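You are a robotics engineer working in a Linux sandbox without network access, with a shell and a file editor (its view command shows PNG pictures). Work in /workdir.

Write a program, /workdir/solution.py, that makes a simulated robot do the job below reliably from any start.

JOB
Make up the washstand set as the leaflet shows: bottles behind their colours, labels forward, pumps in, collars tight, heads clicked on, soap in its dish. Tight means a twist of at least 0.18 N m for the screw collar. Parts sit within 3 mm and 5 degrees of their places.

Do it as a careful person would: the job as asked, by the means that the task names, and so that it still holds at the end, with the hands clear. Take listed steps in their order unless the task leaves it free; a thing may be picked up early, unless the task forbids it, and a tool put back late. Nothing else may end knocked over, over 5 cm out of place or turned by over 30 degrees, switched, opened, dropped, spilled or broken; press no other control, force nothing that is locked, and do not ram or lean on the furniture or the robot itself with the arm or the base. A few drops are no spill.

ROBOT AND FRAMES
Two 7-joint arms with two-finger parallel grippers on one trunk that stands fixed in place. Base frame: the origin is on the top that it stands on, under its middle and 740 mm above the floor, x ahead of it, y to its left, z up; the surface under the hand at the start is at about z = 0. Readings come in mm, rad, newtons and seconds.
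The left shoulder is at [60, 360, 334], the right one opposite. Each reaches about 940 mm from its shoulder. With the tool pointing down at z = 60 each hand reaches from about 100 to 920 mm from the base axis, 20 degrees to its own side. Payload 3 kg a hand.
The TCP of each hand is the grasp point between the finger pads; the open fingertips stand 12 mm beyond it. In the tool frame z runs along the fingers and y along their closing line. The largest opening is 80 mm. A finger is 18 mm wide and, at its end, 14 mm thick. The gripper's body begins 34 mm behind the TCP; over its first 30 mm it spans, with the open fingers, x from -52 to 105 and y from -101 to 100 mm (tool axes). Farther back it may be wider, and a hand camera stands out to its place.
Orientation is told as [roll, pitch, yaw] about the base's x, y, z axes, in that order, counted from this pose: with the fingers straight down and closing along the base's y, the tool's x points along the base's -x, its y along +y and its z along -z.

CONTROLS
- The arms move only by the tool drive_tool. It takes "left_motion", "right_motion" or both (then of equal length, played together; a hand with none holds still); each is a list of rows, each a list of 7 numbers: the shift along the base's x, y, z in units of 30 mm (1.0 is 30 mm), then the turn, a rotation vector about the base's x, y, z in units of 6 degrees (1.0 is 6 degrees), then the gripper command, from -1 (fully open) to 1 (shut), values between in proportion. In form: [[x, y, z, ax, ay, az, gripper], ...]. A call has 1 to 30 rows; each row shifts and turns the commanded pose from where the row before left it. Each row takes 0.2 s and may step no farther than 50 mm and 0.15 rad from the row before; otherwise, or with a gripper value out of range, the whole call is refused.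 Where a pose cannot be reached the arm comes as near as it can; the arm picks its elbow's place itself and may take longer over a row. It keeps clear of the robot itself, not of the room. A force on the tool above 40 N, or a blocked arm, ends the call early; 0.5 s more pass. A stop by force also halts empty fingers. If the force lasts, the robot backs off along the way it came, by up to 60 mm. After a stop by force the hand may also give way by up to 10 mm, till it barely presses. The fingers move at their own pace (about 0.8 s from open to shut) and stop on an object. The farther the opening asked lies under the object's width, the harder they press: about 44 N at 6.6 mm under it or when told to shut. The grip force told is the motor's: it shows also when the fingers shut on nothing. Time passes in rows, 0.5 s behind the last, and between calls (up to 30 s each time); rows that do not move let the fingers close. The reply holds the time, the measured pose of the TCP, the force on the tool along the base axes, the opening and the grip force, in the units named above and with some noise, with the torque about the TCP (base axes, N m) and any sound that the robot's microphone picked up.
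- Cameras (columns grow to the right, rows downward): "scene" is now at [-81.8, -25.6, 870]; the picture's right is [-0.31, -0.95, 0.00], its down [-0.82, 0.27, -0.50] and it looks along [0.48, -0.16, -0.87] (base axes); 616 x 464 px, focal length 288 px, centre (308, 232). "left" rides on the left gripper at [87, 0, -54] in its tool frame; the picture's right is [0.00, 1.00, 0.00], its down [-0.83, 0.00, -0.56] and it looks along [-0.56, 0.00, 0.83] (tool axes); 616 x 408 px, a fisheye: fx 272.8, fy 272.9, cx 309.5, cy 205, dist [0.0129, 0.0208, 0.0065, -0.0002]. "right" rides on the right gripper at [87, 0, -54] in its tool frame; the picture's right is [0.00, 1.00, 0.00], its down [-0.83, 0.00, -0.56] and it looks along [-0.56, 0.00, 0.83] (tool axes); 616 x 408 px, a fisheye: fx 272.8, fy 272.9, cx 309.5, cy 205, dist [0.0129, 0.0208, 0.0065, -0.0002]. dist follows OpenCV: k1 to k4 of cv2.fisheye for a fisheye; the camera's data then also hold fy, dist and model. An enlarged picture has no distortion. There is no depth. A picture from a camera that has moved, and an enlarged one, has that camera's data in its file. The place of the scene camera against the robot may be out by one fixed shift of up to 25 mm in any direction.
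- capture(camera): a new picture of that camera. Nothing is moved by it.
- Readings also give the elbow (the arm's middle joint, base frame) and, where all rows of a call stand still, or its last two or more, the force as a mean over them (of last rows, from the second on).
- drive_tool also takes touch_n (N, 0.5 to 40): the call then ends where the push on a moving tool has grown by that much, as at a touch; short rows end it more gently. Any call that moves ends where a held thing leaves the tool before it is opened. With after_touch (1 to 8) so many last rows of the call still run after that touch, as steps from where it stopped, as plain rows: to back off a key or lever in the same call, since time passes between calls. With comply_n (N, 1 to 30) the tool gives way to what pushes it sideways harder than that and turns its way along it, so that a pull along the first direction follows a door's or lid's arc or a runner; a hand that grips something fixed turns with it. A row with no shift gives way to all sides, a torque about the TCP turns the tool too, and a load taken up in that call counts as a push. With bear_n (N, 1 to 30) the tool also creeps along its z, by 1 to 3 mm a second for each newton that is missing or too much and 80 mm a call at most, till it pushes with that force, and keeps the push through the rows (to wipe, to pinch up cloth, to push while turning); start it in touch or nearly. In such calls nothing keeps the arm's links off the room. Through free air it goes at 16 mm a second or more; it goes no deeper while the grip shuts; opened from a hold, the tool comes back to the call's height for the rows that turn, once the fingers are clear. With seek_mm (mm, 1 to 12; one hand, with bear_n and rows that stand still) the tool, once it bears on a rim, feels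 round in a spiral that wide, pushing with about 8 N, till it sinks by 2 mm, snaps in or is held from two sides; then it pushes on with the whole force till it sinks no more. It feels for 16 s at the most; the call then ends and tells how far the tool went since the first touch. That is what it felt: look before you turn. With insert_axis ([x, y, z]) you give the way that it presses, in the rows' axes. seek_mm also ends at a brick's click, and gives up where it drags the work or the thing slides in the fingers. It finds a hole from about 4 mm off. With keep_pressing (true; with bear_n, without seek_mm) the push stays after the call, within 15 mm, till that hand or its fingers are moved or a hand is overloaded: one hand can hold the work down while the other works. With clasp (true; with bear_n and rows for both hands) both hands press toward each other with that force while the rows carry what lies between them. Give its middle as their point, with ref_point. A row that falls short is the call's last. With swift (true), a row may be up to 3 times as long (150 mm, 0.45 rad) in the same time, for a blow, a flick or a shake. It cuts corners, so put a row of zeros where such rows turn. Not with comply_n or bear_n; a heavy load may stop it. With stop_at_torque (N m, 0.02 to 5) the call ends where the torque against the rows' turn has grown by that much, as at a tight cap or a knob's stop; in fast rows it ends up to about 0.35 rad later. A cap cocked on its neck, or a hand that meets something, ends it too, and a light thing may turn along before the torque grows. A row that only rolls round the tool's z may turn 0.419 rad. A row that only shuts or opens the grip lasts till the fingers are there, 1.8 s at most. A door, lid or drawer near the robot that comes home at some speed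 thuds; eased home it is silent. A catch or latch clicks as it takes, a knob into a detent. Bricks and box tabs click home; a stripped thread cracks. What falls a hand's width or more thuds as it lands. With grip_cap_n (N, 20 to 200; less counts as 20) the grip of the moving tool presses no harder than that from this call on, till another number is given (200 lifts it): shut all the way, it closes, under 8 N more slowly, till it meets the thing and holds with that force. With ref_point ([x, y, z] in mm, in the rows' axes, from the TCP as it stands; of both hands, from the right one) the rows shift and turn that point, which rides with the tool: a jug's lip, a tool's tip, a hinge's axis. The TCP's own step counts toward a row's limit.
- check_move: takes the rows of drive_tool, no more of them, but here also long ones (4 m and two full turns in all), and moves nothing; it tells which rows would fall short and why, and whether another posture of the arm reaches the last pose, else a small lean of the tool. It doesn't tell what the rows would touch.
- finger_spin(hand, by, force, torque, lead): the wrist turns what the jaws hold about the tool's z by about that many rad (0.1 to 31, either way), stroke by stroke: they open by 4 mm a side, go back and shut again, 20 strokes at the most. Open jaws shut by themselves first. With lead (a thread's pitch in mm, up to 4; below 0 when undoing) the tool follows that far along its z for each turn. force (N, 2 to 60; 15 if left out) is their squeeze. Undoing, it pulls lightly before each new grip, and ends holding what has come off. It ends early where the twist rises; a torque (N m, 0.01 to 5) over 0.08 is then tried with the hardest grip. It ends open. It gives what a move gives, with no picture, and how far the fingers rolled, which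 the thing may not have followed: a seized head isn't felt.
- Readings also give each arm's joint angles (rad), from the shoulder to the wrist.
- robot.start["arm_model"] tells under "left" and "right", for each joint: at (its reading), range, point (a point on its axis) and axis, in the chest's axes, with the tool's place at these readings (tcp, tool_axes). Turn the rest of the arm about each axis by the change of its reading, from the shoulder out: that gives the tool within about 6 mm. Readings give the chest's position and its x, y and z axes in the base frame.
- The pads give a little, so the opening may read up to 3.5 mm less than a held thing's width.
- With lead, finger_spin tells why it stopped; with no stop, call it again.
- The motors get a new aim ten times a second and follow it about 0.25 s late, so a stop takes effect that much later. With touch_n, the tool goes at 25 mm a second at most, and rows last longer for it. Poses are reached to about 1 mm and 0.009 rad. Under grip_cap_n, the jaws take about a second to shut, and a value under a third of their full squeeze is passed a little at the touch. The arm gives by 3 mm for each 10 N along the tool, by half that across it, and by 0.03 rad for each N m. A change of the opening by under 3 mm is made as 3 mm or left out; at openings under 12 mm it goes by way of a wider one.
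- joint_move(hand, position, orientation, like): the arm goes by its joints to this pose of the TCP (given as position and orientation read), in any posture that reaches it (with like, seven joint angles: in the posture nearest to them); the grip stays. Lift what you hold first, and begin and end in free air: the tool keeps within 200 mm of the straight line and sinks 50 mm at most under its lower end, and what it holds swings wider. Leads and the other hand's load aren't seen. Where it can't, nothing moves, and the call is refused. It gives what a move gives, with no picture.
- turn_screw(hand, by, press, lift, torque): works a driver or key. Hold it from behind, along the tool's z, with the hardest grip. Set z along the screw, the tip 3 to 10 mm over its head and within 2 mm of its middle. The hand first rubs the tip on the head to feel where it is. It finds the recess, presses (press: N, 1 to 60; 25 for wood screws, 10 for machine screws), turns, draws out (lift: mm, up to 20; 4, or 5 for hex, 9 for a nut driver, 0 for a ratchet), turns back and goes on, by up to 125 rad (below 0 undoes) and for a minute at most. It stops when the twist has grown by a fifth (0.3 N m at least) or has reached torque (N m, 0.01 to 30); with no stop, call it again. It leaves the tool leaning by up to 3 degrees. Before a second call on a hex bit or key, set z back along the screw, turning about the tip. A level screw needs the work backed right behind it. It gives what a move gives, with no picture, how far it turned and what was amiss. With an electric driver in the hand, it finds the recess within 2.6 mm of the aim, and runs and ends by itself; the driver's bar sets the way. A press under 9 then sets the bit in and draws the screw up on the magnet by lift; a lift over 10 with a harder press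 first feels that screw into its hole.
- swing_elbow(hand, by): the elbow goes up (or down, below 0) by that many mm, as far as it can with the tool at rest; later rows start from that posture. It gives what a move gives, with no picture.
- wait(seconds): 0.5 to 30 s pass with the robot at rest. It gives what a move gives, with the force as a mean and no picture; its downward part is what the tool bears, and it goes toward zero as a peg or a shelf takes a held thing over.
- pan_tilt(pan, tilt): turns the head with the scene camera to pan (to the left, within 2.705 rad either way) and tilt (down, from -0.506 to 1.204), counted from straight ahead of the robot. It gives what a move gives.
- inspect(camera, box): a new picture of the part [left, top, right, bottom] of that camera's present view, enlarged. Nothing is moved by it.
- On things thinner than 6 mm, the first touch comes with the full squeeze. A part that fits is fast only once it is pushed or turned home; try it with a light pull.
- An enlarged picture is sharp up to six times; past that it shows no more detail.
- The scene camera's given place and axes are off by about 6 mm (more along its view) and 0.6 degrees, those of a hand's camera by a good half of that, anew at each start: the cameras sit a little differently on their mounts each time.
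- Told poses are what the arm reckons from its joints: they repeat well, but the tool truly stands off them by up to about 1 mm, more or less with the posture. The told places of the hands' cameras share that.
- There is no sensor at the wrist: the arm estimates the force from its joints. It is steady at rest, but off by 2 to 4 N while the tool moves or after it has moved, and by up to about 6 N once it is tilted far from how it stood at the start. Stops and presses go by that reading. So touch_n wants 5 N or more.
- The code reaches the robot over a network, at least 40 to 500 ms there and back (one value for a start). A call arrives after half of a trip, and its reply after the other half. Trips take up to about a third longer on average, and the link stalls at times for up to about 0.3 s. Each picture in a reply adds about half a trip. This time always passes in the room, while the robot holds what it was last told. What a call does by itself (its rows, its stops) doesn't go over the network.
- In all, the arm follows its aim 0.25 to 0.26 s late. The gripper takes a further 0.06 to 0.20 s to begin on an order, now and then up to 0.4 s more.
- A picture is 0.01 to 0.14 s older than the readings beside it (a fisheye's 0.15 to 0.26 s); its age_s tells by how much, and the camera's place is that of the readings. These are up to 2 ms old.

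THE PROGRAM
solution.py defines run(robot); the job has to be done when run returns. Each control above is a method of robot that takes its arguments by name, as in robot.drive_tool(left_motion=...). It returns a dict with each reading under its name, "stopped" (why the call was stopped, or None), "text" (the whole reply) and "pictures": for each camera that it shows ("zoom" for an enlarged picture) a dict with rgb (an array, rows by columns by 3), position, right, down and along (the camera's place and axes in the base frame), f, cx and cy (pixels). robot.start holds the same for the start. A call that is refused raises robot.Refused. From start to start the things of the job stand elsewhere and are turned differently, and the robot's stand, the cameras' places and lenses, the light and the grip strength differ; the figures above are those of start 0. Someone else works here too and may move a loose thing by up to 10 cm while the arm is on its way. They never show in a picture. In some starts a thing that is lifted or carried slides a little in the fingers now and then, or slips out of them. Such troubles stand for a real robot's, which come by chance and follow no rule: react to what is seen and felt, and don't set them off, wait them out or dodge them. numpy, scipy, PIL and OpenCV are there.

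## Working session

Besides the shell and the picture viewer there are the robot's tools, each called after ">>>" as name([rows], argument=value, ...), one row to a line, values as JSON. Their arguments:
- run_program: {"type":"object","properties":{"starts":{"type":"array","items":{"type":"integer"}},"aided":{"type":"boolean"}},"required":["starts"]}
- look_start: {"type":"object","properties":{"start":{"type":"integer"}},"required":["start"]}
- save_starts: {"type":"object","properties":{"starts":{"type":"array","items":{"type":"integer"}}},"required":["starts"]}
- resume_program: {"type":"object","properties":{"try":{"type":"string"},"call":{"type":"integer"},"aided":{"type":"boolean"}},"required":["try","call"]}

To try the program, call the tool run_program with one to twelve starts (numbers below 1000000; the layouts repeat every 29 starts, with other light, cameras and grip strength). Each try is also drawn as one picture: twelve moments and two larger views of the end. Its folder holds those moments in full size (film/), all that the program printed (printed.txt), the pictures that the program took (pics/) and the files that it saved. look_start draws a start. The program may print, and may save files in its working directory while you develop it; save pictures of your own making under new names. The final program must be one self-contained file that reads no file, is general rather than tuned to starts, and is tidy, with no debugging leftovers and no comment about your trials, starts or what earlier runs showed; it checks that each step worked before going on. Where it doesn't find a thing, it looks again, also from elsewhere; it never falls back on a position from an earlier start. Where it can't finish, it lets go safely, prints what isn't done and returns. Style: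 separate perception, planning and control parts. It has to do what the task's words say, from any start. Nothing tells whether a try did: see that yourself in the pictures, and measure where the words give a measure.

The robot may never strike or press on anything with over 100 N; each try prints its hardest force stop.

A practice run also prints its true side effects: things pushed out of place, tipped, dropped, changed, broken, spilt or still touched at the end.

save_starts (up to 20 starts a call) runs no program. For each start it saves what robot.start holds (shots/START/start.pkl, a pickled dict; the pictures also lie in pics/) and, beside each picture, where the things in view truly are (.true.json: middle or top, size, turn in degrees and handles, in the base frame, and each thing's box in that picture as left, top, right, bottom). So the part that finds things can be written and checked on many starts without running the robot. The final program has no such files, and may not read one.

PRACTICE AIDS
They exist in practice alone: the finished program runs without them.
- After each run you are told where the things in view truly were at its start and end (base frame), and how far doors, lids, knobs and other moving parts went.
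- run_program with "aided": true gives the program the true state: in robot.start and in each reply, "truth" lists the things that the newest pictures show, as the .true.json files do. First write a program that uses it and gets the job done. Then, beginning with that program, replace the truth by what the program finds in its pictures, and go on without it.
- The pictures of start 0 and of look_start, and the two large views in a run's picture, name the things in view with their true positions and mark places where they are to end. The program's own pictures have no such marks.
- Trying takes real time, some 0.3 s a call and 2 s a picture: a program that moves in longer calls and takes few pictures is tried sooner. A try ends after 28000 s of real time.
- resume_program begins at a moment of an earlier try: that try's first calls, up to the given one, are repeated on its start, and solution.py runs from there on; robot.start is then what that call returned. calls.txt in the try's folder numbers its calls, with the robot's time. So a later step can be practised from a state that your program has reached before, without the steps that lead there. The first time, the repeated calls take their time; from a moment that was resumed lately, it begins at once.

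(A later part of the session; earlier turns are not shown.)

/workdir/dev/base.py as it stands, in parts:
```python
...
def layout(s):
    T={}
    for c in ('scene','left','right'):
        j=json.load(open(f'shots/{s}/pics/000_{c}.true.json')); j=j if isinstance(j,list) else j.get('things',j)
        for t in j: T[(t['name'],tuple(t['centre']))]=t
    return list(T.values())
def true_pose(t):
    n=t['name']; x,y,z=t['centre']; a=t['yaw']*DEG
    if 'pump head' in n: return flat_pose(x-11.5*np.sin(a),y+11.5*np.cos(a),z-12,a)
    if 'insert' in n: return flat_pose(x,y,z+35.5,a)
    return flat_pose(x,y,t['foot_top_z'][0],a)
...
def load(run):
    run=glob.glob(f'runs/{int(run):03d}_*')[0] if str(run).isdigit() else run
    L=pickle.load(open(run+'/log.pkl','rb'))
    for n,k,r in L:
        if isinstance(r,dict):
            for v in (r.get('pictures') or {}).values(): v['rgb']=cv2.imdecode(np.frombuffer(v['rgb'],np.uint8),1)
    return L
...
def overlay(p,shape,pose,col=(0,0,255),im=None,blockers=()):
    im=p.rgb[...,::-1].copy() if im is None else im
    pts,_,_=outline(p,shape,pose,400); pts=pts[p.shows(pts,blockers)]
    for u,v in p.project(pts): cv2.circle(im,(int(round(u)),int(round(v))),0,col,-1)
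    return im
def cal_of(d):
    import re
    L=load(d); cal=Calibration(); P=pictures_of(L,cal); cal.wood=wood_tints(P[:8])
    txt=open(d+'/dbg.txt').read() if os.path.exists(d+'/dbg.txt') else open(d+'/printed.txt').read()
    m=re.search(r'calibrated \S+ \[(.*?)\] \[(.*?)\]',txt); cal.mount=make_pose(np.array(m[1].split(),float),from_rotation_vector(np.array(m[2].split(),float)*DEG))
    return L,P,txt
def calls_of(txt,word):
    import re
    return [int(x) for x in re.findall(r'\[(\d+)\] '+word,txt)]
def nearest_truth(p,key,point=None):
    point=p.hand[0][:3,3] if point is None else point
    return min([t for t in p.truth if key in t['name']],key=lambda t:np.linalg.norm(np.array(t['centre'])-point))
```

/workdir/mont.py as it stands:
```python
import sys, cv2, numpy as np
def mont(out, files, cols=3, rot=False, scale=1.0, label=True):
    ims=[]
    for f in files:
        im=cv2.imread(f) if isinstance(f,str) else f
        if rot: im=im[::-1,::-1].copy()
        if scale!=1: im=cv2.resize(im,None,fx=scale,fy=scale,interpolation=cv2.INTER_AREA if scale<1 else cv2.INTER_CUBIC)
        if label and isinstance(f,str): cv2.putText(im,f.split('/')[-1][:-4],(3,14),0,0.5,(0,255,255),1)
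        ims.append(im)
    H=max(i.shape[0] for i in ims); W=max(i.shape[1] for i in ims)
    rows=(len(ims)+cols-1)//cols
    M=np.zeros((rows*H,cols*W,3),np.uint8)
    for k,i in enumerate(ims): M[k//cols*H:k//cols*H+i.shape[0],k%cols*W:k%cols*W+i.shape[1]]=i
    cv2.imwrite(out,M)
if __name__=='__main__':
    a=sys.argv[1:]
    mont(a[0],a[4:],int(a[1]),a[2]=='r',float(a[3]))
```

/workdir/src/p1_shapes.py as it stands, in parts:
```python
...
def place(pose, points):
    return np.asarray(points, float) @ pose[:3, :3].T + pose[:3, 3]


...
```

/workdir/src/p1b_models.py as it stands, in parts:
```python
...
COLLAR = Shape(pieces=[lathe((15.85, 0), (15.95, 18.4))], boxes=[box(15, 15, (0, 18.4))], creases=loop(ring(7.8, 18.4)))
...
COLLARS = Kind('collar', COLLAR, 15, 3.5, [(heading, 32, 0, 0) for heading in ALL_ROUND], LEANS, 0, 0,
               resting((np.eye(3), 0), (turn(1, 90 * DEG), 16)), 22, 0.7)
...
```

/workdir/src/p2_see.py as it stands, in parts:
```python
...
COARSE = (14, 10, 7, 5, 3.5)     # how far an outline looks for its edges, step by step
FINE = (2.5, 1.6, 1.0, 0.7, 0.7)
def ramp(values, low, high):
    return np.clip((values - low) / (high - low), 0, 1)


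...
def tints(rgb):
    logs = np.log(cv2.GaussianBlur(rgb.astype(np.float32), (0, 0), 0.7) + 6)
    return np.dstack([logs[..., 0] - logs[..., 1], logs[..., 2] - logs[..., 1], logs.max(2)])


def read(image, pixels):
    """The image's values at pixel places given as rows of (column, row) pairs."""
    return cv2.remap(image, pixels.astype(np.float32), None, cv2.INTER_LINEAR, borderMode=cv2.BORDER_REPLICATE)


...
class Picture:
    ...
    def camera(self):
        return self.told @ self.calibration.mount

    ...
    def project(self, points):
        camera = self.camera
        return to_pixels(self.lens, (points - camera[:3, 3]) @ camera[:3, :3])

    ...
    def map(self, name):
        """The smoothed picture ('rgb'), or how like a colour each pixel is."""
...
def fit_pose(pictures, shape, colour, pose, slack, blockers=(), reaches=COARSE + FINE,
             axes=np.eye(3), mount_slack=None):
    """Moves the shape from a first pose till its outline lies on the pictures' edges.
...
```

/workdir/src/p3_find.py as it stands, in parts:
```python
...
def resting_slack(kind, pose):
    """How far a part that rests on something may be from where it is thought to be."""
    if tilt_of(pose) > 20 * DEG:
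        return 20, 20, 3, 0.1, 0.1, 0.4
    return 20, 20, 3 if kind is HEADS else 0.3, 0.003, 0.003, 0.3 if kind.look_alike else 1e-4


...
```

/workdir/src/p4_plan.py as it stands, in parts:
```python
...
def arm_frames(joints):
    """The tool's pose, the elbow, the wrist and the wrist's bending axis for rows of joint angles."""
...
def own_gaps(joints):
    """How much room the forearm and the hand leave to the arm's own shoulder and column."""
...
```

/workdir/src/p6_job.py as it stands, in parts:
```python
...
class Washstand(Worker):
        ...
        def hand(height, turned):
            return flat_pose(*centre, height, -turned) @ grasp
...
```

View /workdir/start0/pics/000_scene.png

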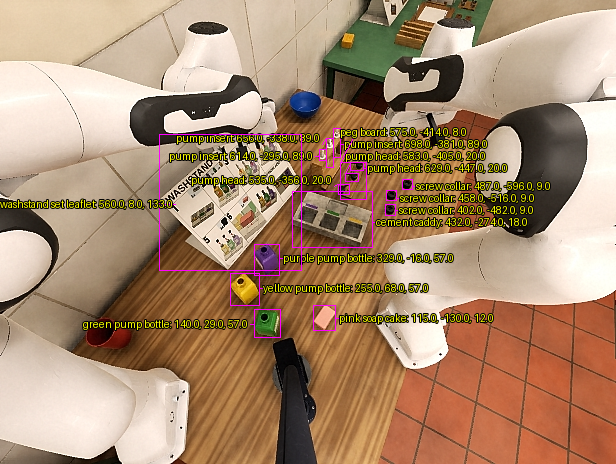

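```bash
cd /workdir && cat dev/rec.py && for s in 1 2; do echo "--- $s"; tail -n 22 runs/015_start$s/dbg.txt | cut -c1-200; done
```

```text
# ---- development recorder (not part of the final program) ----
import pickle as _pickle, time as _time, traceback as _tb
class _Recorder:
    def __init__(s, robot):
        s._r=robot; s.start=robot.start; s.Refused=robot.Refused; s.log=[('start',{},s._pack(robot.start))]; s.truth=robot.start.get('truth'); s.seen={}
    def _pack(s,r):
        r=dict(r)
        if r.get('pictures'): r['pictures']={k:{**v,'rgb':cv2.imencode('.png',v['rgb'],[cv2.IMWRITE_PNG_COMPRESSION,1])[1].tobytes()} for k,v in r['pictures'].items()}
        return r
    def __getattr__(s,name):
        def f(**k):
            try: r=getattr(s._r,name)(**k)
            except s.Refused as e:
                s.log.append((name,k,str(e))); globals().get("QUIET") or dbg('REFUSED',name,e); raise
            s.log.append((name,k,s._pack(r)))
            if r.get('truth'): s.truth=r['truth']
            odd=[l for l in r['text'].split('\n') if not l.startswith(('t:','left_','right_','chest','head pan','left joints','right joints','taken')) and 'times; it has an f' not in l and 'changed by as much as was asked' not in l and 'torque grew by' not in l and l.strip()]
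            if odd and name!="check_move" and not globals().get("QUIET"): dbg(name+':',' | '.join(odd)[:400])
            return r
        return f
_REC=None
def dbg(*a): print(f'[{len(_REC.log)-1}]' if _REC else '',*a,file=_OUT,flush=True)
_OUT=open('dbg.txt','w')
_run=run
def run(robot):
    global _REC
    np.set_printoptions(precision=2,suppress=True,linewidth=200)
    _REC=_Recorder(robot); t0=_time.process_time()
    try: _run(_REC)
    except Exception as e: _tb.print_exc(file=_OUT); _OUT.flush(); print('EXC',repr(e)[:150])
    finally:
        _pickle.dump(_REC.log,open('log.pkl','wb')); print('calls',len(_REC.log)-1,'pictures',sum(l[0] in('capture','inspect') for l in _REC.log),'cpu',round(_time.process_time()-t0))
--- 1
[206] held collar score 0.94 seen 0.74 slip [-0.35  0.24 -0.51] 0.5 |err [-0.2  0.1 -0.1] tilt 0.3/0
[206] host pump score 1.0 sharp 1.0 seen 0.88 moved [ 0.3   0.42 -0.04] |err [-0.7 -0.1  0.7] tilt 0.1/0
[209] touch at -1.0
[212] check collar score 0.73 seen 0.76 shift [-0.85 -0.85 -0.66] tilt 1.7 spin 0.0 |err [-0.3 -0.9  1.3] tilt 1.7/0
[212] strokes of 90 lean 20
[253] stroke 900 90  Tz -0.11 dz -0.1 true yaw 114.0 112.0
[257] stroke 930 14 STOP Tz -0.08 dz 0.0 true yaw 108.0 112.0
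[261] stroke 960 5 STOP Tz 0.03 dz 0.1 true yaw 102.0 112.0
[264] check collar score 0.76 seen 0.66 shift [ 1.15 -0.13  0.68] tilt 1.3 spin -0.0 |err [-0.2 -0.1  0.9] tilt 1.3/0
Traceback (most recent call last):
  File "solution.py", line 1691, in run
    try: _run(_REC)
         ~~~~^^^^^^
  File "solution.py", line 1614, in run
    Washstand(robot).make_up()
    ~~~~~~~~~~~~~~~~~~~~~~~~^^
  File "solution.py", line 1605, in make_up
    self.install(kind, pocket)
    ~~~~~~~~~~~~^^^^^^^^^^^^^^
  File "solution.py", line 1519, in install
    raise Trouble(f'no {kind.name} can be taken to its place')
<run_path>.Trouble: no collar can be taken to its place
--- 2
[272] held collar score 0.97 seen 0.72 slip [ 0.26  0.61 -0.09] 0.6 |err [-1.  -0.2 -0.6] tilt 0.4/0
[272] host pump score 0.97 sharp 0.93 seen 0.9 moved [-0.46  0.31 -0.05] |err [-1.1 -0.3  0.1] tilt 0.9/0
[275] touch at 4.1
[278] check collar score 0.79 seen 0.64 shift [ 1.16  0.55 -0.44] tilt 0.9 spin -0.0 |err [-0.5 -0.5  0.9] tilt 0.9/0
[278] strokes of 120 lean 0
[307] stroke 841 120  Tz -0.07 dz -0.8 true yaw -166.0 113.0
[311] stroke 909 68 STOP Tz -0.1 dz 0.2 true yaw 126.0 112.0
[315] stroke 939 5 STOP Tz 0.16 dz -0.2 true yaw 123.0 112.0
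[318] check collar score 0.84 seen 0.54 shift [-0.    0.76  0.12] tilt 0.3 spin -0.0 |err [-0.5 -0.9  0.3] tilt 0.3/0
Traceback (most recent call last):
  File "solution.py", line 1691, in run
    try: _run(_REC)
         ~~~~^^^^^^
  File "solution.py", line 1614, in run
    Washstand(robot).make_up()
    ~~~~~~~~~~~~~~~~~~~~~~~~^^
  File "solution.py", line 1605, in make_up
    self.install(kind, pocket)
    ~~~~~~~~~~~~^^^^^^^^^^^^^^
  File "solution.py", line 1519, in install
    raise Trouble(f'no {kind.name} can be taken to its place')
<run_path>.Trouble: no collar can be taken to its place
```

```bash
cd /workdir && cat runs/015_start4/dbg.txt | cut -c1-190 | grep -v stroke | tail -n 100
```

```text
[93] held green bottle score 0.86 seen 0.66 slip [-0.4   0.74  0.58] 1.5 |err [ 0.6 -0.1  1.2] yaw 0.9 tilt 1.0/0
[93] host caddy score 0.95 sharp 0.95 seen 0.46 moved [-0.96  0.14  0.02] |err [ 1.  -0.8  0.2] yaw 0.2 tilt 0.1/0
[96] touch at 1.1
[99] check green bottle score 0.97 seen 0.82 shift [ 0.59 -0.23  0.15] tilt 0.5 spin -0.7 |err [ 0.3 -0.9 -0.2] yaw 0.5 tilt 0.5/0
[99] == yellow bottle 0 cost 6.4 lean 0 t 161.3
[103] take yellow bottle score 0.97 seen 1.0 moved 0.8 |err [ 2.3 -0.   0.1] yaw -0.0 tilt 0.2/0
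[107] width 51.5 52 25.5
[113] held yellow bottle score 0.82 seen 0.64 slip [2.44 0.07 0.69] 1.1 |err [ 0.6 -0.5  0.9] yaw 0.1 tilt 1.0/0
[113] host caddy score 0.95 sharp 0.95 seen 0.38 moved [ 0.15 -0.48 -0.06] |err [ 1.2 -1.2  0.1] yaw 0.2 tilt 0.1/0
[117] touch at 1.6
[120] check yellow bottle score 0.91 seen 0.82 shift [ 0.17 -0.79  0.75] tilt 0.6 spin -0.1 |err [ 0.6 -0.6  0.5] yaw 0.0 tilt 0.6/0
[120] == pump 2 cost 2.4 lean 0 t 194.1
[123] take pump score 0.94 seen 0.53 moved 1.0 |err [ 1.4 -1.4 -0.4] tilt 0.1/0
[127] width 13.2 14 21.8
[132] held pump score 0.78 seen 0.73 slip [ 1.35 -0.07  0.61] 0.2 |err [-0.4 -0.6  0.6] tilt 0.2/0
[132] host purple bottle score 0.86 sharp 0.95 seen 0.82 moved [ 0.14 -0.64 -0.06] |err [ 1.5 -0.9  0.2] yaw -0.1 tilt 0.1/0
[135] touch at -0.1
[138] check pump score 0.98 seen 0.45 shift [ 0.56 -0.23 -0.31] tilt 0.4 spin 0.0 |err [ 1.2 -0.3 -0.1] tilt 0.4/0
[138] == pump 1 cost 2.6 lean 0 t 228.3
[142] take pump score 0.93 seen 0.54 moved 2.3 |err [ 0.1 -0.9 -0.4] tilt 0.1/0
[145] width 13.2 14 18.8
[150] held pump score 0.94 seen 0.72 slip [-0.89  1.65  0.63] 0.5 |err [ 1.2 -1.9  0. ] tilt 0.3/0
[150] host green bottle score 0.91 sharp 0.94 seen 0.71 moved [ 0.97 -1.24 -0.02] |err [ 1.2 -2.2 -0.2] yaw -0.2 tilt 0.5/0
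[153] touch at 0.2
[156] check pump score 1.0 seen 0.58 shift [-1.2   1.04  0.93] tilt 0.5 spin -0.0 |err [ 1.1 -1.7  0.7] tilt 0.5/0
[156] == pump 0 cost 2.6 lean 0 t 267.6
[159] take pump score 0.93 seen 0.55 moved 1.6 |err [ 0.6 -0.7 -0.5] tilt 0.1/0
[163] width 13.2 14 19.5
[168] held pump score 0.76 seen 0.72 slip [-2.07  0.32 -2.31] 0.6 |err [ 3.3 -0.3 -1.6] tilt 0.6/1
[168] host yellow bottle score 0.89 sharp 0.94 seen 0.72 moved [ 0.21 -0.74  0.06] |err [ 0.8 -1.4  0.6] yaw -0.1 tilt 0.5/0
[171] touch at -3.3
[174] check pump score 1.0 seen 0.58 shift [-2.13 -1.11  0.1 ] tilt 0.3 spin -0.0 |err [ 1.2 -2.1  0.7] tilt 0.3/0
[174] == collar 2 cost 5.7 lean 0 t 306.4
[178] take collar score 0.77 seen 1.0 moved 1.3 |err [ 0.7 -0.9  0.5] tilt 0.0/0
[181] width 31.5 32 19.7
[187] held collar score 0.97 seen 0.71 slip [ 0.37 -0.06 -0.24] 0.3 |err [ 0.3  0.4 -0. ] tilt 0.4/0
[187] host pump score 0.98 sharp 1.0 seen 0.82 moved [-0.04 -0.21  0.06] |err [ 1.1 -0.5 -0. ] tilt 0.4/0
[190] touch at 4.3
[193] check collar score 0.78 seen 0.84 shift [-0.7   0.42  3.24] tilt 2.7 spin 0.0 |err [ 0.8 -0.1  0.4] tilt 2.7/9
[233] check collar score 0.83 seen 0.65 shift [-1.22  0.16  0.77] tilt 0.5 spin 0.0 |err [ 1.3 -1.7  1. ] tilt 0.5/0
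[233] == collar 1 cost 5.7 lean 0 t 450.4
[238] take collar score 0.82 seen 1.0 moved 0.7 |err [ 0.7 -0.6  0.4] tilt 0.0/0
[241] width 30.8 32 20.1
[246] held collar score 0.89 seen 0.69 slip [ 0.66 -0.53  0.34] 0.7 |err [ 0.4 -0.5  0.3] tilt 0.6/0
[246] host pump score 1.0 sharp 1.0 seen 0.95 moved [ 0.76  1.31 -0.02] |err [ 1.8 -0.5  0.7] tilt 0.5/0
[249] touch at -1.0
[252] check collar score 0.68 seen 0.72 shift [ 0.67 -0.49 -0.51] tilt 2.6 spin 0.0 |err [ 0.9 -0.7  1.4] tilt 2.6/0
[292] check collar score 0.79 seen 0.62 shift [ 0.05 -1.3  -0.22] tilt 1.4 spin -0.0 |err [ 2.4 -1.  -0. ] tilt 1.4/0
[292] == collar 0 cost 5.7 lean 0 t 594.0
[297] take collar score 0.96 seen 1.0 moved 1.4 |err [ 1.8 -1.4  0.3] tilt 0.1/0
[300] width 31.7 32 20.4
[306] held collar score 0.82 seen 0.71 slip [ 1.5   0.19 -0.34] 0.5 |err [0.3 0.1 0.5] tilt 0.4/0
[306] host pump score 1.0 sharp 1.0 seen 0.93 moved [-0.07  0.83 -0.09] |err [ 1.1 -1.4  0.6] tilt 0.2/0
[309] touch at -1.0
[312] check collar score 0.66 seen 0.74 shift [ 1.31  1.33 -0.88] tilt 0.3 spin -0.0 |err [ 1.3 -0.   0.9] tilt 0.3/0
[353] check collar score 0.78 seen 0.53 shift [ 0.17 -0.52  0.63] tilt 0.2 spin -0.0 |err [ 1.5 -1.5  0.8] tilt 0.2/0
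[353] == head 2 cost 3.2 lean 0 t 744.3
[357] take head score 0.9 seen 1.0 moved 0.5 |err [ 0.1 -1.   2.2] yaw -0.6 tilt 0.0/0
[360] width 24.6 25.4 28.6
[365] held head score 0.92 seen 0.74 slip [ 0.53 -0.21 -0.16] 1.8 |err [ 0.1 -1.   1.9] yaw -0.1 tilt 1.5/0
[365] host pump score 0.81 sharp 1.0 seen 0.4 moved [-1.66  0.62  0.02] |err [ 0.5 -1.9  1. ] tilt 0.4/0
[367] touch at 13.4
[370] held head score 0.92 seen 0.73 slip [-0.08  0.18 -0.2 ] 0.5 |err [-0.6 -0.1  1.8] yaw -0.2 tilt 0.4/2
[370] host pump score 0.83 sharp 1.0 seen 0.39 moved [ 0.15 -0.02  0.04] |err [ 0.7 -1.9  1. ] tilt 0.4/0
[372] touch at 7.2
[376] check head score 0.93 seen 1.0 shift [-0.23  0.17  5.71] tilt 1.0 spin 0.4 |err [-0.2 -0.9  1.8] yaw 0.6 tilt 1.0/2
[379] PUSH before - dz 10.8 F [0.5, 0.9, 0.5] head z 150.0 yaw 178.0 rel -151.0
[380] drive_tool: heard: snap
[380] PUSH touch 18 SNAP dz 1.3 F [2.7, 0.8, 0.8] head z 146.0 yaw 178.0 rel -151.0
[383] check head score 0.82 seen 1.0 shift [ 0.31 -0.71  1.55] tilt 0.4 spin -0.8 |err [ 0.2 -1.7  2.1] yaw -0.6 tilt 0.4/0
[383] == head 1 cost 5.3 lean 0 t 795.5
[387] take head score 0.96 seen 1.0 moved 2.1 |err [ 0.8 -2.8  2. ] yaw 0.7 tilt 0.0/0
[391] width 24.6 25.4 28.8
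[397] held head score 0.95 seen 0.54 slip [-0.52 -0.47 -0.43] 1.8 |err [ 1.3 -1.9  1.1] yaw 1.9 tilt 0.6/0
[397] host pump score 0.64 sharp 0.91 seen 0.46 moved [ 0.59 -1.63 -0.02] |err [ 2.4 -1.2  1.7] tilt 0.4/0
[399] touch at 6.1
[403] check head score 0.91 seen 1.0 shift [ 0.19 -0.57  5.41] tilt 0.3 spin -1.1 |err [ 1.8 -2.1  1.1] yaw 0.1 tilt 0.3/1
[406] PUSH before - dz 11.2 F [1.0, -0.2, 0.8] head z 151.0 yaw 177.0 rel 51.0
[407] drive_tool: heard: snap
[407] PUSH touch 18 SNAP dz 1.6 F [0.7, -0.7, 1.8] head z 147.0 yaw 177.0 rel 51.0
[410] check head score 0.83 seen 1.0 shift [-1.11  0.34  1.56] tilt 2.7 spin -1.1 |err [ 1.2 -2.   1.2] yaw 0.1 tilt 2.7/0
[410] == head 0 cost 2.8 lean 0 t 842.5
[414] take head score 0.91 seen 1.0 moved 2.0 |err [ 0.5 -2.3  2.1] yaw -0.4 tilt 0.0/0
[418] width 24.6 25.4 29.0
[423] held head score 0.96 seen 0.73 slip [ 0.66  0.09 -0.04] 1.9 |err [-0.7 -0.1  1.5] yaw 0.5 tilt 2.1/0
[423] host pump score 0.81 sharp 0.94 seen 0.33 moved [ 0.87  1.25 -0.01] |err [-0.  -1.2  1.6] tilt 0.2/0
[425] touch at 9.0
[429] check head score 0.93 seen 1.0 shift [0.62 0.31 5.9 ] tilt 0.8 spin 0.1 |err [ 0.6 -0.3  2.5] yaw 0.3 tilt 0.8/2
[432] PUSH before - dz 10.8 F [1.3, -1.3, 0.1] head z 150.0 yaw 178.0 rel 5.0
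[433] PUSH touch 18 - dz 5.5 F [1.1, -0.4, 1.6] head z 151.0 yaw 178.0 rel 5.0
[434] drive_tool: heard: snap
[434] PUSH touch 30 SNAP dz 1.2 F [1.3, -0.6, 2.9] head z 146.0 yaw 178.0 rel 5.0
[437] check head score 0.9 seen 1.0 shift [ 0.05 -1.34  1.6 ] tilt 0.2 spin -1.1 |err [ 0.1 -2.6  2.1] yaw -0.9 tilt 0.2/0
[437] == soap None cost 14.2 lean -30 t 891.2
[442] take soap score 0.81 seen 1.0 moved 0.6 |err [ 0.7 -1.3  0.7] yaw -0.0 tilt 0.1/0
[445] width 61.6 62 17.6
[455] held soap score 0.75 seen 1.0 slip [ 0.77  0.92 -0.1 ] 0.4 |err [ 0.1 -0.9  1.1] yaw 0.6 tilt 0.2/0
[455] host caddy score 0.96 sharp 0.96 seen 0.31 moved [-1.11 -0.37  0.02] |err [ 0.  -1.6  0.2] yaw -0.2 tilt 0.1/0
[457] touch at 2.3
[460] check soap score 0.97 seen 0.63 shift [1.35 0.03 2.6 ] tilt 0.6 spin -0.1 |err [ 1.  -0.6  0.8] yaw 0.6 tilt 0.6/0
```

```bash
cd /workdir && for s in 1 2; do echo "--- $s"; grep -E "spot|scene:|pumps|label|calib" runs/015_start$s/dbg.txt | cut -c1-700; done; python3 - <<'E'
exec(open('dev/base.py').read())
for s in (1,2):
    print(s,[(t['name'],t['centre'],t['yaw']) for t in layout(s) if 'collar' in t['name'] or 'head' in t['name'] or 'caddy' in t['name'] or 'board' in t['name']])
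E
```

```text
--- 1
[27] calibrated 0.8741007194244604 [-0.57  0.38 -0.73] [ 0.16  0.12 -0.15]
[30] pumps [np.float64(0.94), np.float64(1.0), np.float64(0.98)]
[34] spot yellow 0.68 [248. 104.  70.] bottle 1.0 1.0
[34] label [nan nan nan nan] None
[36] label [nan  0. nan nan] None
[38] label [nan  0. nan  1.] 3
[40] spot green 0.71 [156. -40.  70.] bottle 0.87 1.0
[40] label [nan nan nan  1.] 3
[42] spot purple 0.69 [ 188. -136.   70.] bottle 1.0 1.0
[42] label [nan nan nan nan] None
[44] label [nan  0. nan nan] None
[46] label [nan  0. nan nan] None
[48] label [ 0.  0. nan nan] None
[51] label [ 0.  0.  0. nan] 3
[55] spot pink 0.69 [316.  24.  17.] soap 0.9 1.0
[58] spot black 0.69 [ 536. -552.   17.] head 0.34 1.0
[60] spot black 0.56 [ 604. -424.   17.] head 0.91 1.0
[62] spot black 0.54 [ 564. -376.   17.] head 0.91 1.0
[64] spot black 0.54 [ 524. -328.   17.] head 0.91 1.0
[67] spot black 0.52 [ 312. -448.   17.] collar 0.98 1.0
[69] spot black 0.5 [ 388. -536.   17.] head 0.3 1.0
[72] spot black 0.24 [ 876. -704.   17.] head 0.16 1.0
[76] spot black 0.23 [48. -8. 17.] head 0.18 0.3953488372093023
[78] spot black 0.13 [172. -64.  17.] head 0.45 0.26136363636363635
[80] spot black 0.1 [ 248. -168.   17.] head 0.11 0.3146067415730337
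[80] scene: leaflet [ -0.3   3.6 -18. ] yaw -0.2; caddy [-0.3 -0.2  0. ] yaw 0.3; stand [-0.6  0.2  0. ] yaw -0.2; pump [-0.4  0.5 -0.5]; pump [-0.6  0.2 -0.5]; pump [-0.8  0.9 -0.5]; yellow bottle [-0.6 -0.7 -0. ] yaw 0.3; green bottle [-1.1 -1.  -0.5] yaw 0.2; purple bottle [ 0.  -0.8 -0.2] yaw 0.4; soap [0.2 0.2 0.2] yaw 0.3; head [0.3 1.4 3.6] yaw -0.1; head [-0.4  1.3  2.8] yaw 0.1; head [-0.6  2.3  3. ] yaw 0.1; collar [-0.4  1.1  0.3] ('yellow', 'green', 'purple')
--- 2
[27] calibrated 0.9594517418617933 [-1.73  0.36 -4.46] [-0.01  0.17 -0.16]
[29] pumps [np.float64(0.98), np.float64(0.98), np.float64(1.0)]
[32] spot yellow 0.7 [212.  56.  70.] bottle 0.97 1.0
[32] label [nan nan  0. nan] None
[34] label [nan  1.  0. nan] 1
[36] spot green 0.71 [100. -56.  70.] bottle 0.79 1.0
[36] label [ 0. nan nan nan] None
[39] label [ 0. nan  0. nan] None
[42] label [0.01 0.   0.    nan] 3
[44] spot purple 0.7 [356.  -4.  70.] bottle 0.94 1.0
[44] label [nan nan nan nan] None
[46] label [nan  0. nan nan] None
[48] label [nan  0. nan  0.] None
[50] label [nan  0.  1.  0.] 2
[52] spot pink 0.65 [ 172. -132.   17.] soap 1.0 1.0
[55] spot black 0.69 [ 520. -484.   17.] collar 0.87 1.0
[57] spot black 0.59 [ 424. -548.   17.] head 0.29 1.0
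[59] spot black 0.59 [ 636. -472.   17.] head 0.97 1.0
[61] spot black 0.57 [ 548. -384.   17.] head 0.94 1.0
[63] spot black 0.56 [ 332. -428.   17.] collar 0.99 1.0
[65] spot black 0.55 [ 592. -428.   17.] head 0.95 1.0
[68] spot black 0.21 [ 876. -708.   17.] head 0.16 1.0
[72] spot black 0.21 [ 52. -16.  17.] head 0.29 0.4157303370786517
[74] spot black 0.09 [376. -24.  17.] head 0.25 0.18181818181818182
[77] spot black 0.07 [ 752. -820.   17.] head 0.14 1.0
[77] scene: leaflet [  2.6   2.4 -18. ] yaw 0.1; caddy [-0.3 -0.2  0. ] yaw 0.3; stand [-0.6  0.   0. ] yaw 0.5; pump [-0.4 -0.3 -0.5]; pump [-0.6  0.  -0.5]; pump [-0.7  0.3 -0.5]; yellow bottle [-0.8 -0.2 -0.4] yaw -0.1; green bottle [-0.4 -0.3 -0.8] yaw 0.2; purple bottle [-0.7  0.3 -0.6] yaw 0.5; soap [-0.2 -1.1  0.3] yaw -0.3; collar [-0.7  0.1  0.3]; head [-1.7  0.9  2.1] yaw 0.1; head [-2.5  0.4  1.9] yaw -0.1; collar [-0.  -0.4  0.2]; head [-2.   0.9  2. ] yaw -0.0 ('yellow', 'green', 'purple')
1 [('cement caddy', [378.0, -187.0, 18.0], 27.0), ('screw collar', [313.0, -449.0, 9.0], -108.0), ('pump head', [528.0, -325.0, 20.0], 131.0), ('screw collar', [392.0, -540.0, 9.0], -61.0), ('pump head', [569.0, -371.0, 20.0], 131.0), ('screw collar', [539.0, -556.0, 9.0], -19.0), ('pump head', [610.0, -418.0, 20.0], 131.0), ('peg board', [560.0, -379.0, 8.0], -49.0)]
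2 [('cement caddy', [397.0, -240.0, 18.0], -176.0), ('screw collar', [331.0, -430.0, 9.0], -67.0), ('pump head', [551.0, -377.0, 20.0], 135.0), ('screw collar', [523.0, -485.0, 9.0], -28.0), ('pump head', [595.0, -421.0, 20.0], 135.0), ('screw collar', [426.0, -549.0, 9.0], -28.0), ('pump head', [639.0, -464.0, 20.0], 135.0), ('peg board', [587.0, -429.0, 8.0], -45.0)]
```

```bash
cd /workdir && cat dev/mont.py 2>/dev/null || cat mont.py; python3 - <<'E'
exec(open('dev/base.py').read())
ims=[]
for s,calls in ((1,(58,69,67)),(2,(57,55))):
    L,P,txt=cal_of(f'runs/015_start{s}')
    for c in calls:
        p=[p for p in P if p.call==c][0]
        t=nearest_truth(p,'collar',p.eye+p.camera[:3,2]*230)
        im=overlay(p,COLLAR,true_pose(t)); m=cv2.cvtColor((p.map('black')*255).astype(np.uint8),cv2.COLOR_GRAY2BGR)
        ims+= [cv2.resize(im,(300,300)),cv2.resize(m,(300,300))]
        f=fit_pose([p],COLLAR,'black',true_pose(t),resting_slack(COLLARS,true_pose(t)),[],COARSE[3:]+FINE); print(s,c,t['centre'],f.contrast,f.sharp,p.rgb.shape)
cv2.imwrite('tmp/a.png',np.vstack([np.hstack(ims[0::2]),np.hstack(ims[1::2])]))
E
```

```text
import sys, cv2, numpy as np
def mont(out, files, cols=3, rot=False, scale=1.0, label=True):
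    ims=[]
    for f in files:
        im=cv2.imread(f) if isinstance(f,str) else f
        if rot: im=im[::-1,::-1].copy()
        if scale!=1: im=cv2.resize(im,None,fx=scale,fy=scale,interpolation=cv2.INTER_AREA if scale<1 else cv2.INTER_CUBIC)
        if label and isinstance(f,str): cv2.putText(im,f.split('/')[-1][:-4],(3,14),0,0.5,(0,255,255),1)
        ims.append(im)
    H=max(i.shape[0] for i in ims); W=max(i.shape[1] for i in ims)
    rows=(len(ims)+cols-1)//cols
    M=np.zeros((rows*H,cols*W,3),np.uint8)
    for k,i in enumerate(ims): M[k//cols*H:k//cols*H+i.shape[0],k%cols*W:k%cols*W+i.shape[1]]=i
    cv2.imwrite(out,M)
if __name__=='__main__':
    a=sys.argv[1:]
    mont(a[0],a[4:],int(a[1]),a[2]=='r',float(a[3]))
1 58 [539.0, -556.0, 9.0] 0.27030292 0.96875 (616, 616, 3)
1 69 [392.0, -540.0, 9.0] 0.20923296 0.9125 (616, 616, 3)
1 67 [313.0, -449.0, 9.0] 0.96138054 1.0 (616, 616, 3)
2 57 [426.0, -549.0, 9.0] 0.22102152 0.95 (616, 616, 3)
2 55 [523.0, -485.0, 9.0] 0.77346236 0.975 (616, 616, 3)
```

View /workdir/tmp/a.png

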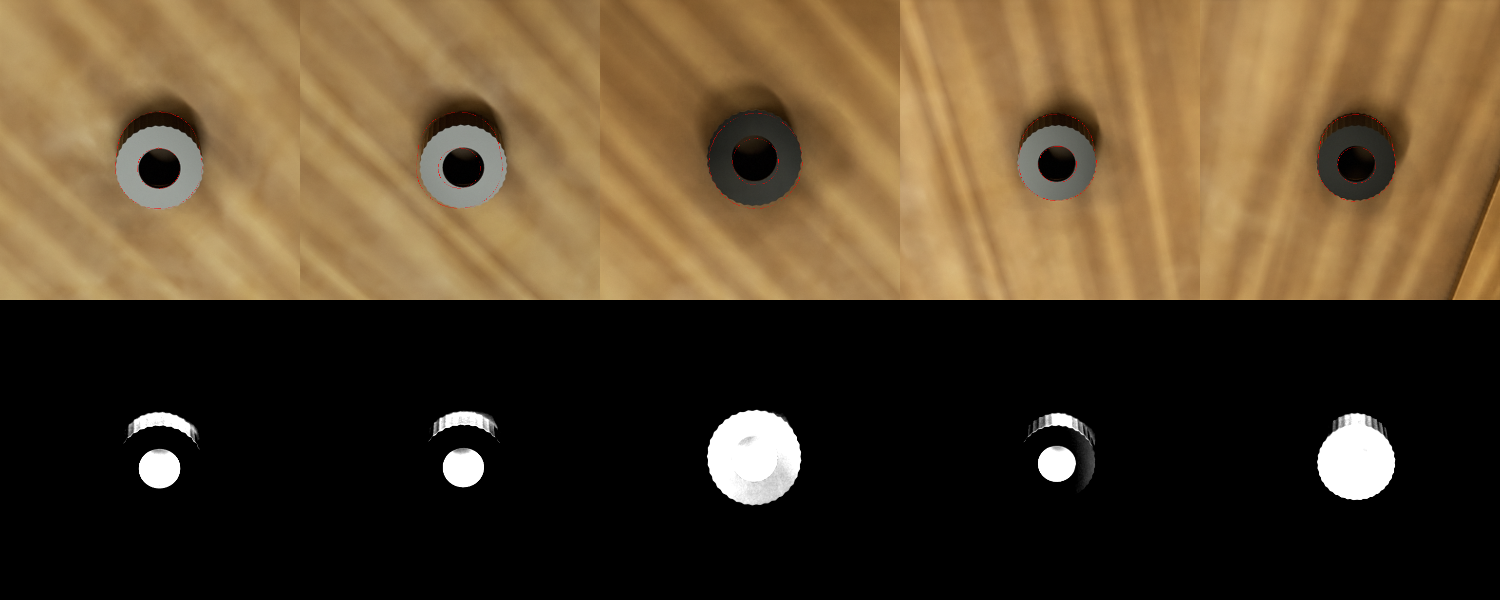

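```bash
cd /workdir && python3 - <<'E'
exec(open('dev/base.py').read())
ims=[]
for d in ['runs/013_start0']+[f'runs/015_start{s}' for s in (1,2,3,4)]:
    L,P,txt=cal_of(d)
    for c in calls_of(txt,'held pump')[:3]:
        p=[p for p in P if p.call==c][0]
        t=nearest_truth(p,'insert'); T=true_pose(t)
        tt=tints(p.rgb)-p.calibration.wood
        out=[]
        for z,rad in ((-15,7.8),(-30,7.8),(-60,2.65),(-80,2.65),(-100,2.65)):
            y=p.hand[0][:3,1]; c0=place(T,(0,0,z)); v=read(tt,p.project(np.array([c0,c0+y*(rad+3),c0-y*(rad+3)]))[None])[0]
            out.append(f"{v[0,1]-v[0,0]:.2f},{v[0,2]:.1f}/{v[1,1]-v[1,0]:.2f},{v[1,2]:.1f}")
        print(d[-6:],c,' '.join(out))
        if len(ims)<30:
            px=p.project(place(T,[(0,0,5),(0,0,-110)])); m=px.mean(0).astype(int); h=int(abs(px[0,1]-px[1,1])/2+40)
            crop=lambda im: cv2.resize(im[max(0,m[1]-h):m[1]+h,max(0,m[0]-h//3):m[0]+h//3],(100,300))
            ims+=[crop(p.rgb[...,::-1]),crop(cv2.cvtColor((ramp(tt[...,1]-tt[...,0],-0.3,0.9)*255).astype(np.uint8),cv2.COLOR_GRAY2BGR))]
cv2.imwrite('tmp/a.png',np.vstack([np.hstack(ims[0::2]),np.hstack(ims[1::2])]))
E
```

```text
start0 153 0.61,0.4/-0.21,-0.4 0.53,0.3/0.52,-0.1 0.57,0.4/0.59,0.1 0.53,0.4/0.22,-0.7 0.45,0.4/0.26,-1.0
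start0 169 0.51,0.3/0.43,-0.2 0.54,0.3/0.63,0.3 0.58,0.3/0.59,0.1 0.58,0.3/1.01,-0.5 0.53,0.2/0.92,-0.8
start0 171 0.52,0.2/0.43,-0.2 0.53,0.2/0.63,0.3 0.55,0.3/0.62,0.0 0.57,0.3/1.01,-0.6 0.55,0.2/0.92,-0.9
start1 149 0.64,0.3/0.54,-0.3 0.60,0.3/0.46,-0.1 0.64,0.4/0.65,0.2 0.60,0.4/0.11,-0.6 0.49,0.3/0.29,-1.0
start1 168 0.59,0.2/0.54,0.1 0.60,0.3/0.13,-0.7 0.63,0.3/-0.20,-0.1 0.62,0.3/-0.12,-0.1 0.58,0.2/-0.12,-0.3
start1 184 0.63,0.3/0.40,-0.2 0.60,0.3/0.68,0.4 0.63,0.3/-0.10,-0.0 0.64,0.3/-0.02,0.1 0.66,0.3/-0.17,-0.1
start2 146 0.67,0.3/0.62,0.4 0.60,0.4/0.54,-0.3 0.63,0.4/0.22,-0.6 0.62,0.4/0.49,-0.4 0.63,0.3/0.31,-1.3
start2 164 0.50,0.3/-0.11,0.0 0.58,0.4/-0.07,0.1 0.59,0.4/0.52,0.1 0.59,0.4/0.44,-0.0 0.54,0.3/0.44,-0.2
start2 182 0.53,0.2/-0.43,-0.1 0.56,0.3/-0.49,-0.2 0.58,0.3/-0.19,-0.1 0.55,0.3/-0.05,-0.0 0.49,0.3/-0.07,0.0
start3 150 0.71,0.2/0.65,0.2 0.69,0.3/0.58,0.0 0.71,0.3/0.43,-0.7 0.72,0.3/0.54,-0.1 0.74,0.3/0.50,-0.3
start3 169 0.42,0.1/0.68,0.3 0.36,0.0/0.45,0.0 0.43,0.1/0.14,0.0 0.42,0.1/0.19,0.2 0.38,0.0/0.31,0.3
start3 171 0.38,0.0/0.12,0.2 0.33,0.0/0.75,0.3 0.40,0.0/0.81,0.3 0.38,-0.0/0.26,0.2 0.22,0.2/0.14,0.1
start4 132 0.45,0.1/0.31,0.3 0.45,0.1/0.16,0.3 0.46,0.1/0.20,0.3 0.47,0.1/0.16,0.2 0.49,0.1/0.26,0.3
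start4 150 0.58,0.3/-0.43,-0.2 0.62,0.3/-0.63,-0.7 0.64,0.3/-0.44,0.2 0.62,0.3/-1.71,-0.0 0.58,0.2/-0.83,-0.4
start4 168 0.63,0.3/0.45,-0.1 0.63,0.3/0.73,0.4 0.67,0.4/-0.20,-0.0 0.64,0.3/-0.15,0.0 0.57,0.3/-0.06,0.1
```

View /workdir/tmp/a.png

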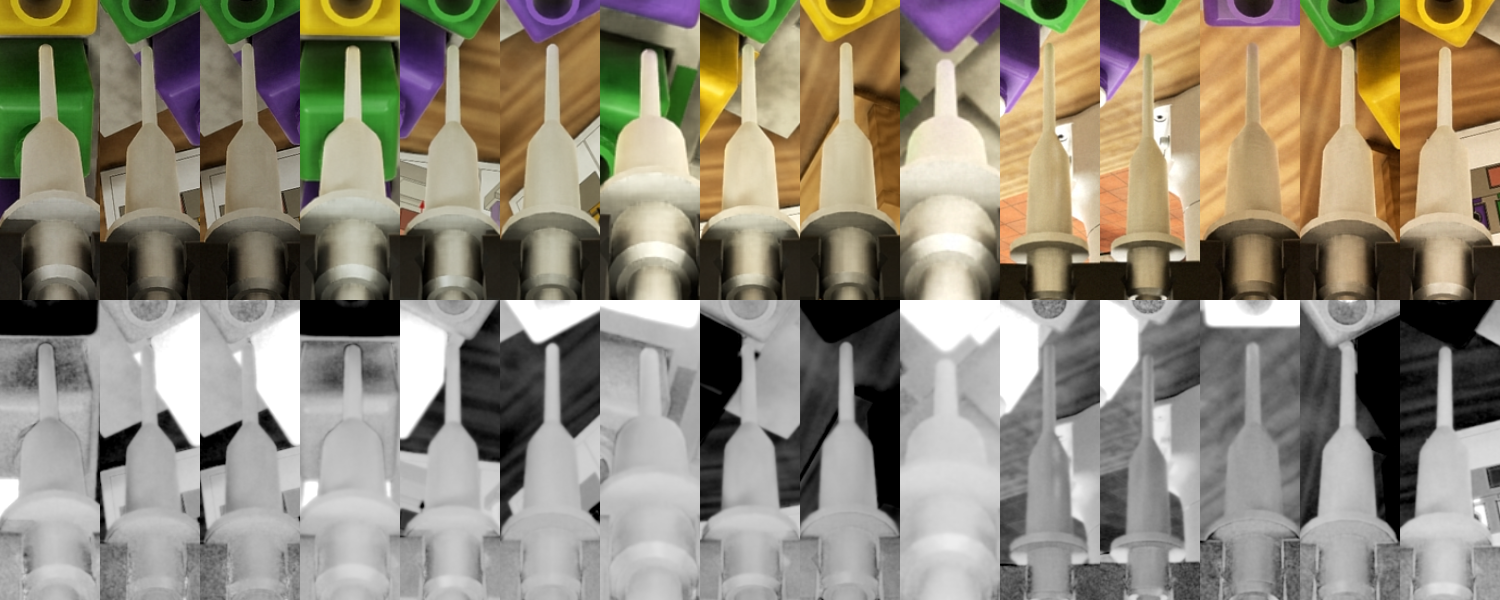

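```bash
cd /workdir && for s in 3 5 6 7 8; do echo "--- $s"; grep -E "REFUSED|label|Trouble:" runs/015_start$s/dbg.txt | cut -c1-330 | tail -n 8; done; python3 - <<'E'
exec(open('dev/base.py').read())
for t in layout(0):
    if any(k in t['name'] for k in('head','board','soap','caddy','collar','insert')): print({k:v for k,v in t.items() if k!='box'})
for s in (6,8):
    L=pickle.load(open(f'runs/015_start{s}/log.pkl','rb')); st={}
    for i,(n,k,r) in enumerate(L):
        if isinstance(r,dict): st.update(r)
        else:
            q0=np.array(st['right_joint angles']); q1=np.array(k['like']); print(s,i,st['right_position'],q0,'->',np.round(k['position']),q1,st['right_grip_width']); print(own_gaps(np.linspace(q0,q1,8)), arm_frames(np.linspace(q0,q1,8))[0][:,:3,3].round().tolist())
E
```

```text
--- 3
[49] label [ 0.  0. nan nan] None
[52] label [ 0.  0.  0. nan] 3
[54] label [nan nan nan nan] None
[56] label [nan  0. nan nan] None
[58] label [nan  0. nan  0.] None
[60] label [nan  0. nan  0.] None
[62] label [0.99 0.    nan 0.  ] 0
<run_path>.Trouble: the pump does not go into its place
--- 5
[35] label [nan  0. nan nan] None
[37] label [nan  0. nan nan] None
[39] label [ 0.  0. nan nan] None
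[41] label [ 0.  0. nan nan] None
    self.find_label(part, [picture])
  File "solution.py", line 1396, in find_label
    raise Trouble(f'the label of the {bottle.name} was not found')
<run_path>.Trouble: the label of the yellow bottle was not found
--- 6
[47] label [nan  0. nan nan] None
[50] label [nan  0. nan nan] None
[53] label [nan  0. nan nan] None
[56] label [nan  0. nan nan] None
    self.find_label(part, [picture])
  File "solution.py", line 1396, in find_label
    raise Trouble(f'the label of the {bottle.name} was not found')
<run_path>.Trouble: the label of the purple bottle was not found
--- 7
[41] label [nan  0. nan nan] None
[45] label [nan  0. nan nan] None
[48] label [0.   0.07  nan  nan] None
[48] label [0.  0.1 nan nan] None
    self.find_label(part, [picture])
  File "solution.py", line 1396, in find_label
    raise Trouble(f'the label of the {bottle.name} was not found')
<run_path>.Trouble: the label of the green bottle was not found
--- 8
[44] label [nan nan nan nan] None
[46] label [nan  0. nan nan] None
[48] label [nan  0. nan nan] None
[50] label [ 1.  0. nan nan] 0
[52] label [nan nan nan nan] None
[54] label [nan  1. nan nan] 1
[82] REFUSED joint_move it found no way there; nothing moved
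<run_path>.Trouble: joint_move was refused: it found no way there; nothing moved
{'name': 'cement caddy', 'centre': [432.0, -274.0, 18.0], 'size': [244.0, 146.0, 36.0], 'yaw': 50.0, 'tilt': 0, 'foot_top_z': [0.0, 36.0]}
{'name': 'pump insert', 'centre': [614.0, -295.0, 89.0], 'size': [24.0, 24.0, 139.0], 'yaw': -46.0, 'tilt': 0, 'foot_top_z': [19.0, 158.0]}
{'name': 'pump insert', 'centre': [656.0, -338.0, 89.0], 'size': [24.0, 24.0, 139.0], 'yaw': -46.0, 'tilt': 0, 'foot_top_z': [19.0, 158.0]}
{'name': 'pump insert', 'centre': [698.0, -381.0, 89.0], 'size': [24.0, 24.0, 139.0], 'yaw': -46.0, 'tilt': 0, 'foot_top_z': [19.0, 158.0]}
{'name': 'pink soap cake', 'centre': [115.0, -130.0, 12.0], 'size': [62.0, 40.0, 24.0], 'yaw': 127.0, 'tilt': 0, 'foot_top_z': [0.0, 24.0]}
{'name': 'screw collar', 'centre': [402.0, -482.0, 9.0], 'size': [32.0, 32.0, 18.0], 'yaw': -61.0, 'tilt': 0, 'foot_top_z': [0.0, 18.0]}
{'name': 'pump head', 'centre': [535.0, -356.0, 20.0], 'size': [26.0, 49.0, 24.0], 'yaw': 24.0, 'tilt': 0, 'foot_top_z': [8.0, 32.0]}
{'name': 'screw collar', 'centre': [458.0, -516.0, 9.0], 'size': [32.0, 32.0, 18.0], 'yaw': -18.0, 'tilt': 0, 'foot_top_z': [0.0, 18.0]}
{'name': 'pump head', 'centre': [583.0, -405.0, 20.0], 'size': [26.0, 49.0, 24.0], 'yaw': 138.0, 'tilt': 0, 'foot_top_z': [8.0, 32.0]}
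{'name': 'screw collar', 'centre': [487.0, -596.0, 9.0], 'size': [32.0, 32.0, 18.0], 'yaw': -19.0, 'tilt': 0, 'foot_top_z': [0.0, 18.0]}
{'name': 'pump head', 'centre': [629.0, -447.0, 20.0], 'size': [26.0, 49.0, 24.0], 'yaw': 138.0, 'tilt': 0, 'foot_top_z': [8.0, 32.0]}
{'name': 'peg board', 'centre': [575.0, -414.0, 8.0], 'size': [180.0, 44.0, 16.0], 'yaw': -42.0, 'tilt': 0, 'foot_top_z': [0.0, 16.0]}
6 40 [204.0, 101.9, 227.2] [ 1.84 -0.04 -0.54  2.41 -0.23  0.78  1.7 ] -> [118. 217. 202.] [1.35 0.59 0.06 1.53 0.17 1.6  0.32] 80.0
[226.88 262.74 294.48 327.3  360.54 393.61 402.87 407.01] [[204.0, 102.0, 227.0], [205.0, 122.0, 231.0], [200.0, 142.0, 230.0], [189.0, 160.0, 225.0], [174.0, 177.0, 218.0], [156.0, 192.0, 211.0], [136.0, 205.0, 205.0], [118.0, 217.0, 202.0]]
8 82 [226.1, -91.7, 301.1] [ 0.18 -1.03  0.65  2.86  0.92  1.28  0.51] -> [ 286. -264.  157.] [-0.61 -1.5   1.41  2.96  1.24  1.59  1.93] 51.5
[54.55 34.6  21.62 16.58 19.23 27.11 17.49  9.11] [[226.0, -92.0, 302.0], [233.0, -104.0, 285.0], [243.0, -119.0, 266.0], [253.0, -138.0, 245.0], [264.0, -162.0, 223.0], [274.0, -191.0, 200.0], [282.0, -225.0, 178.0], [286.0, -264.0, 157.0]]
```

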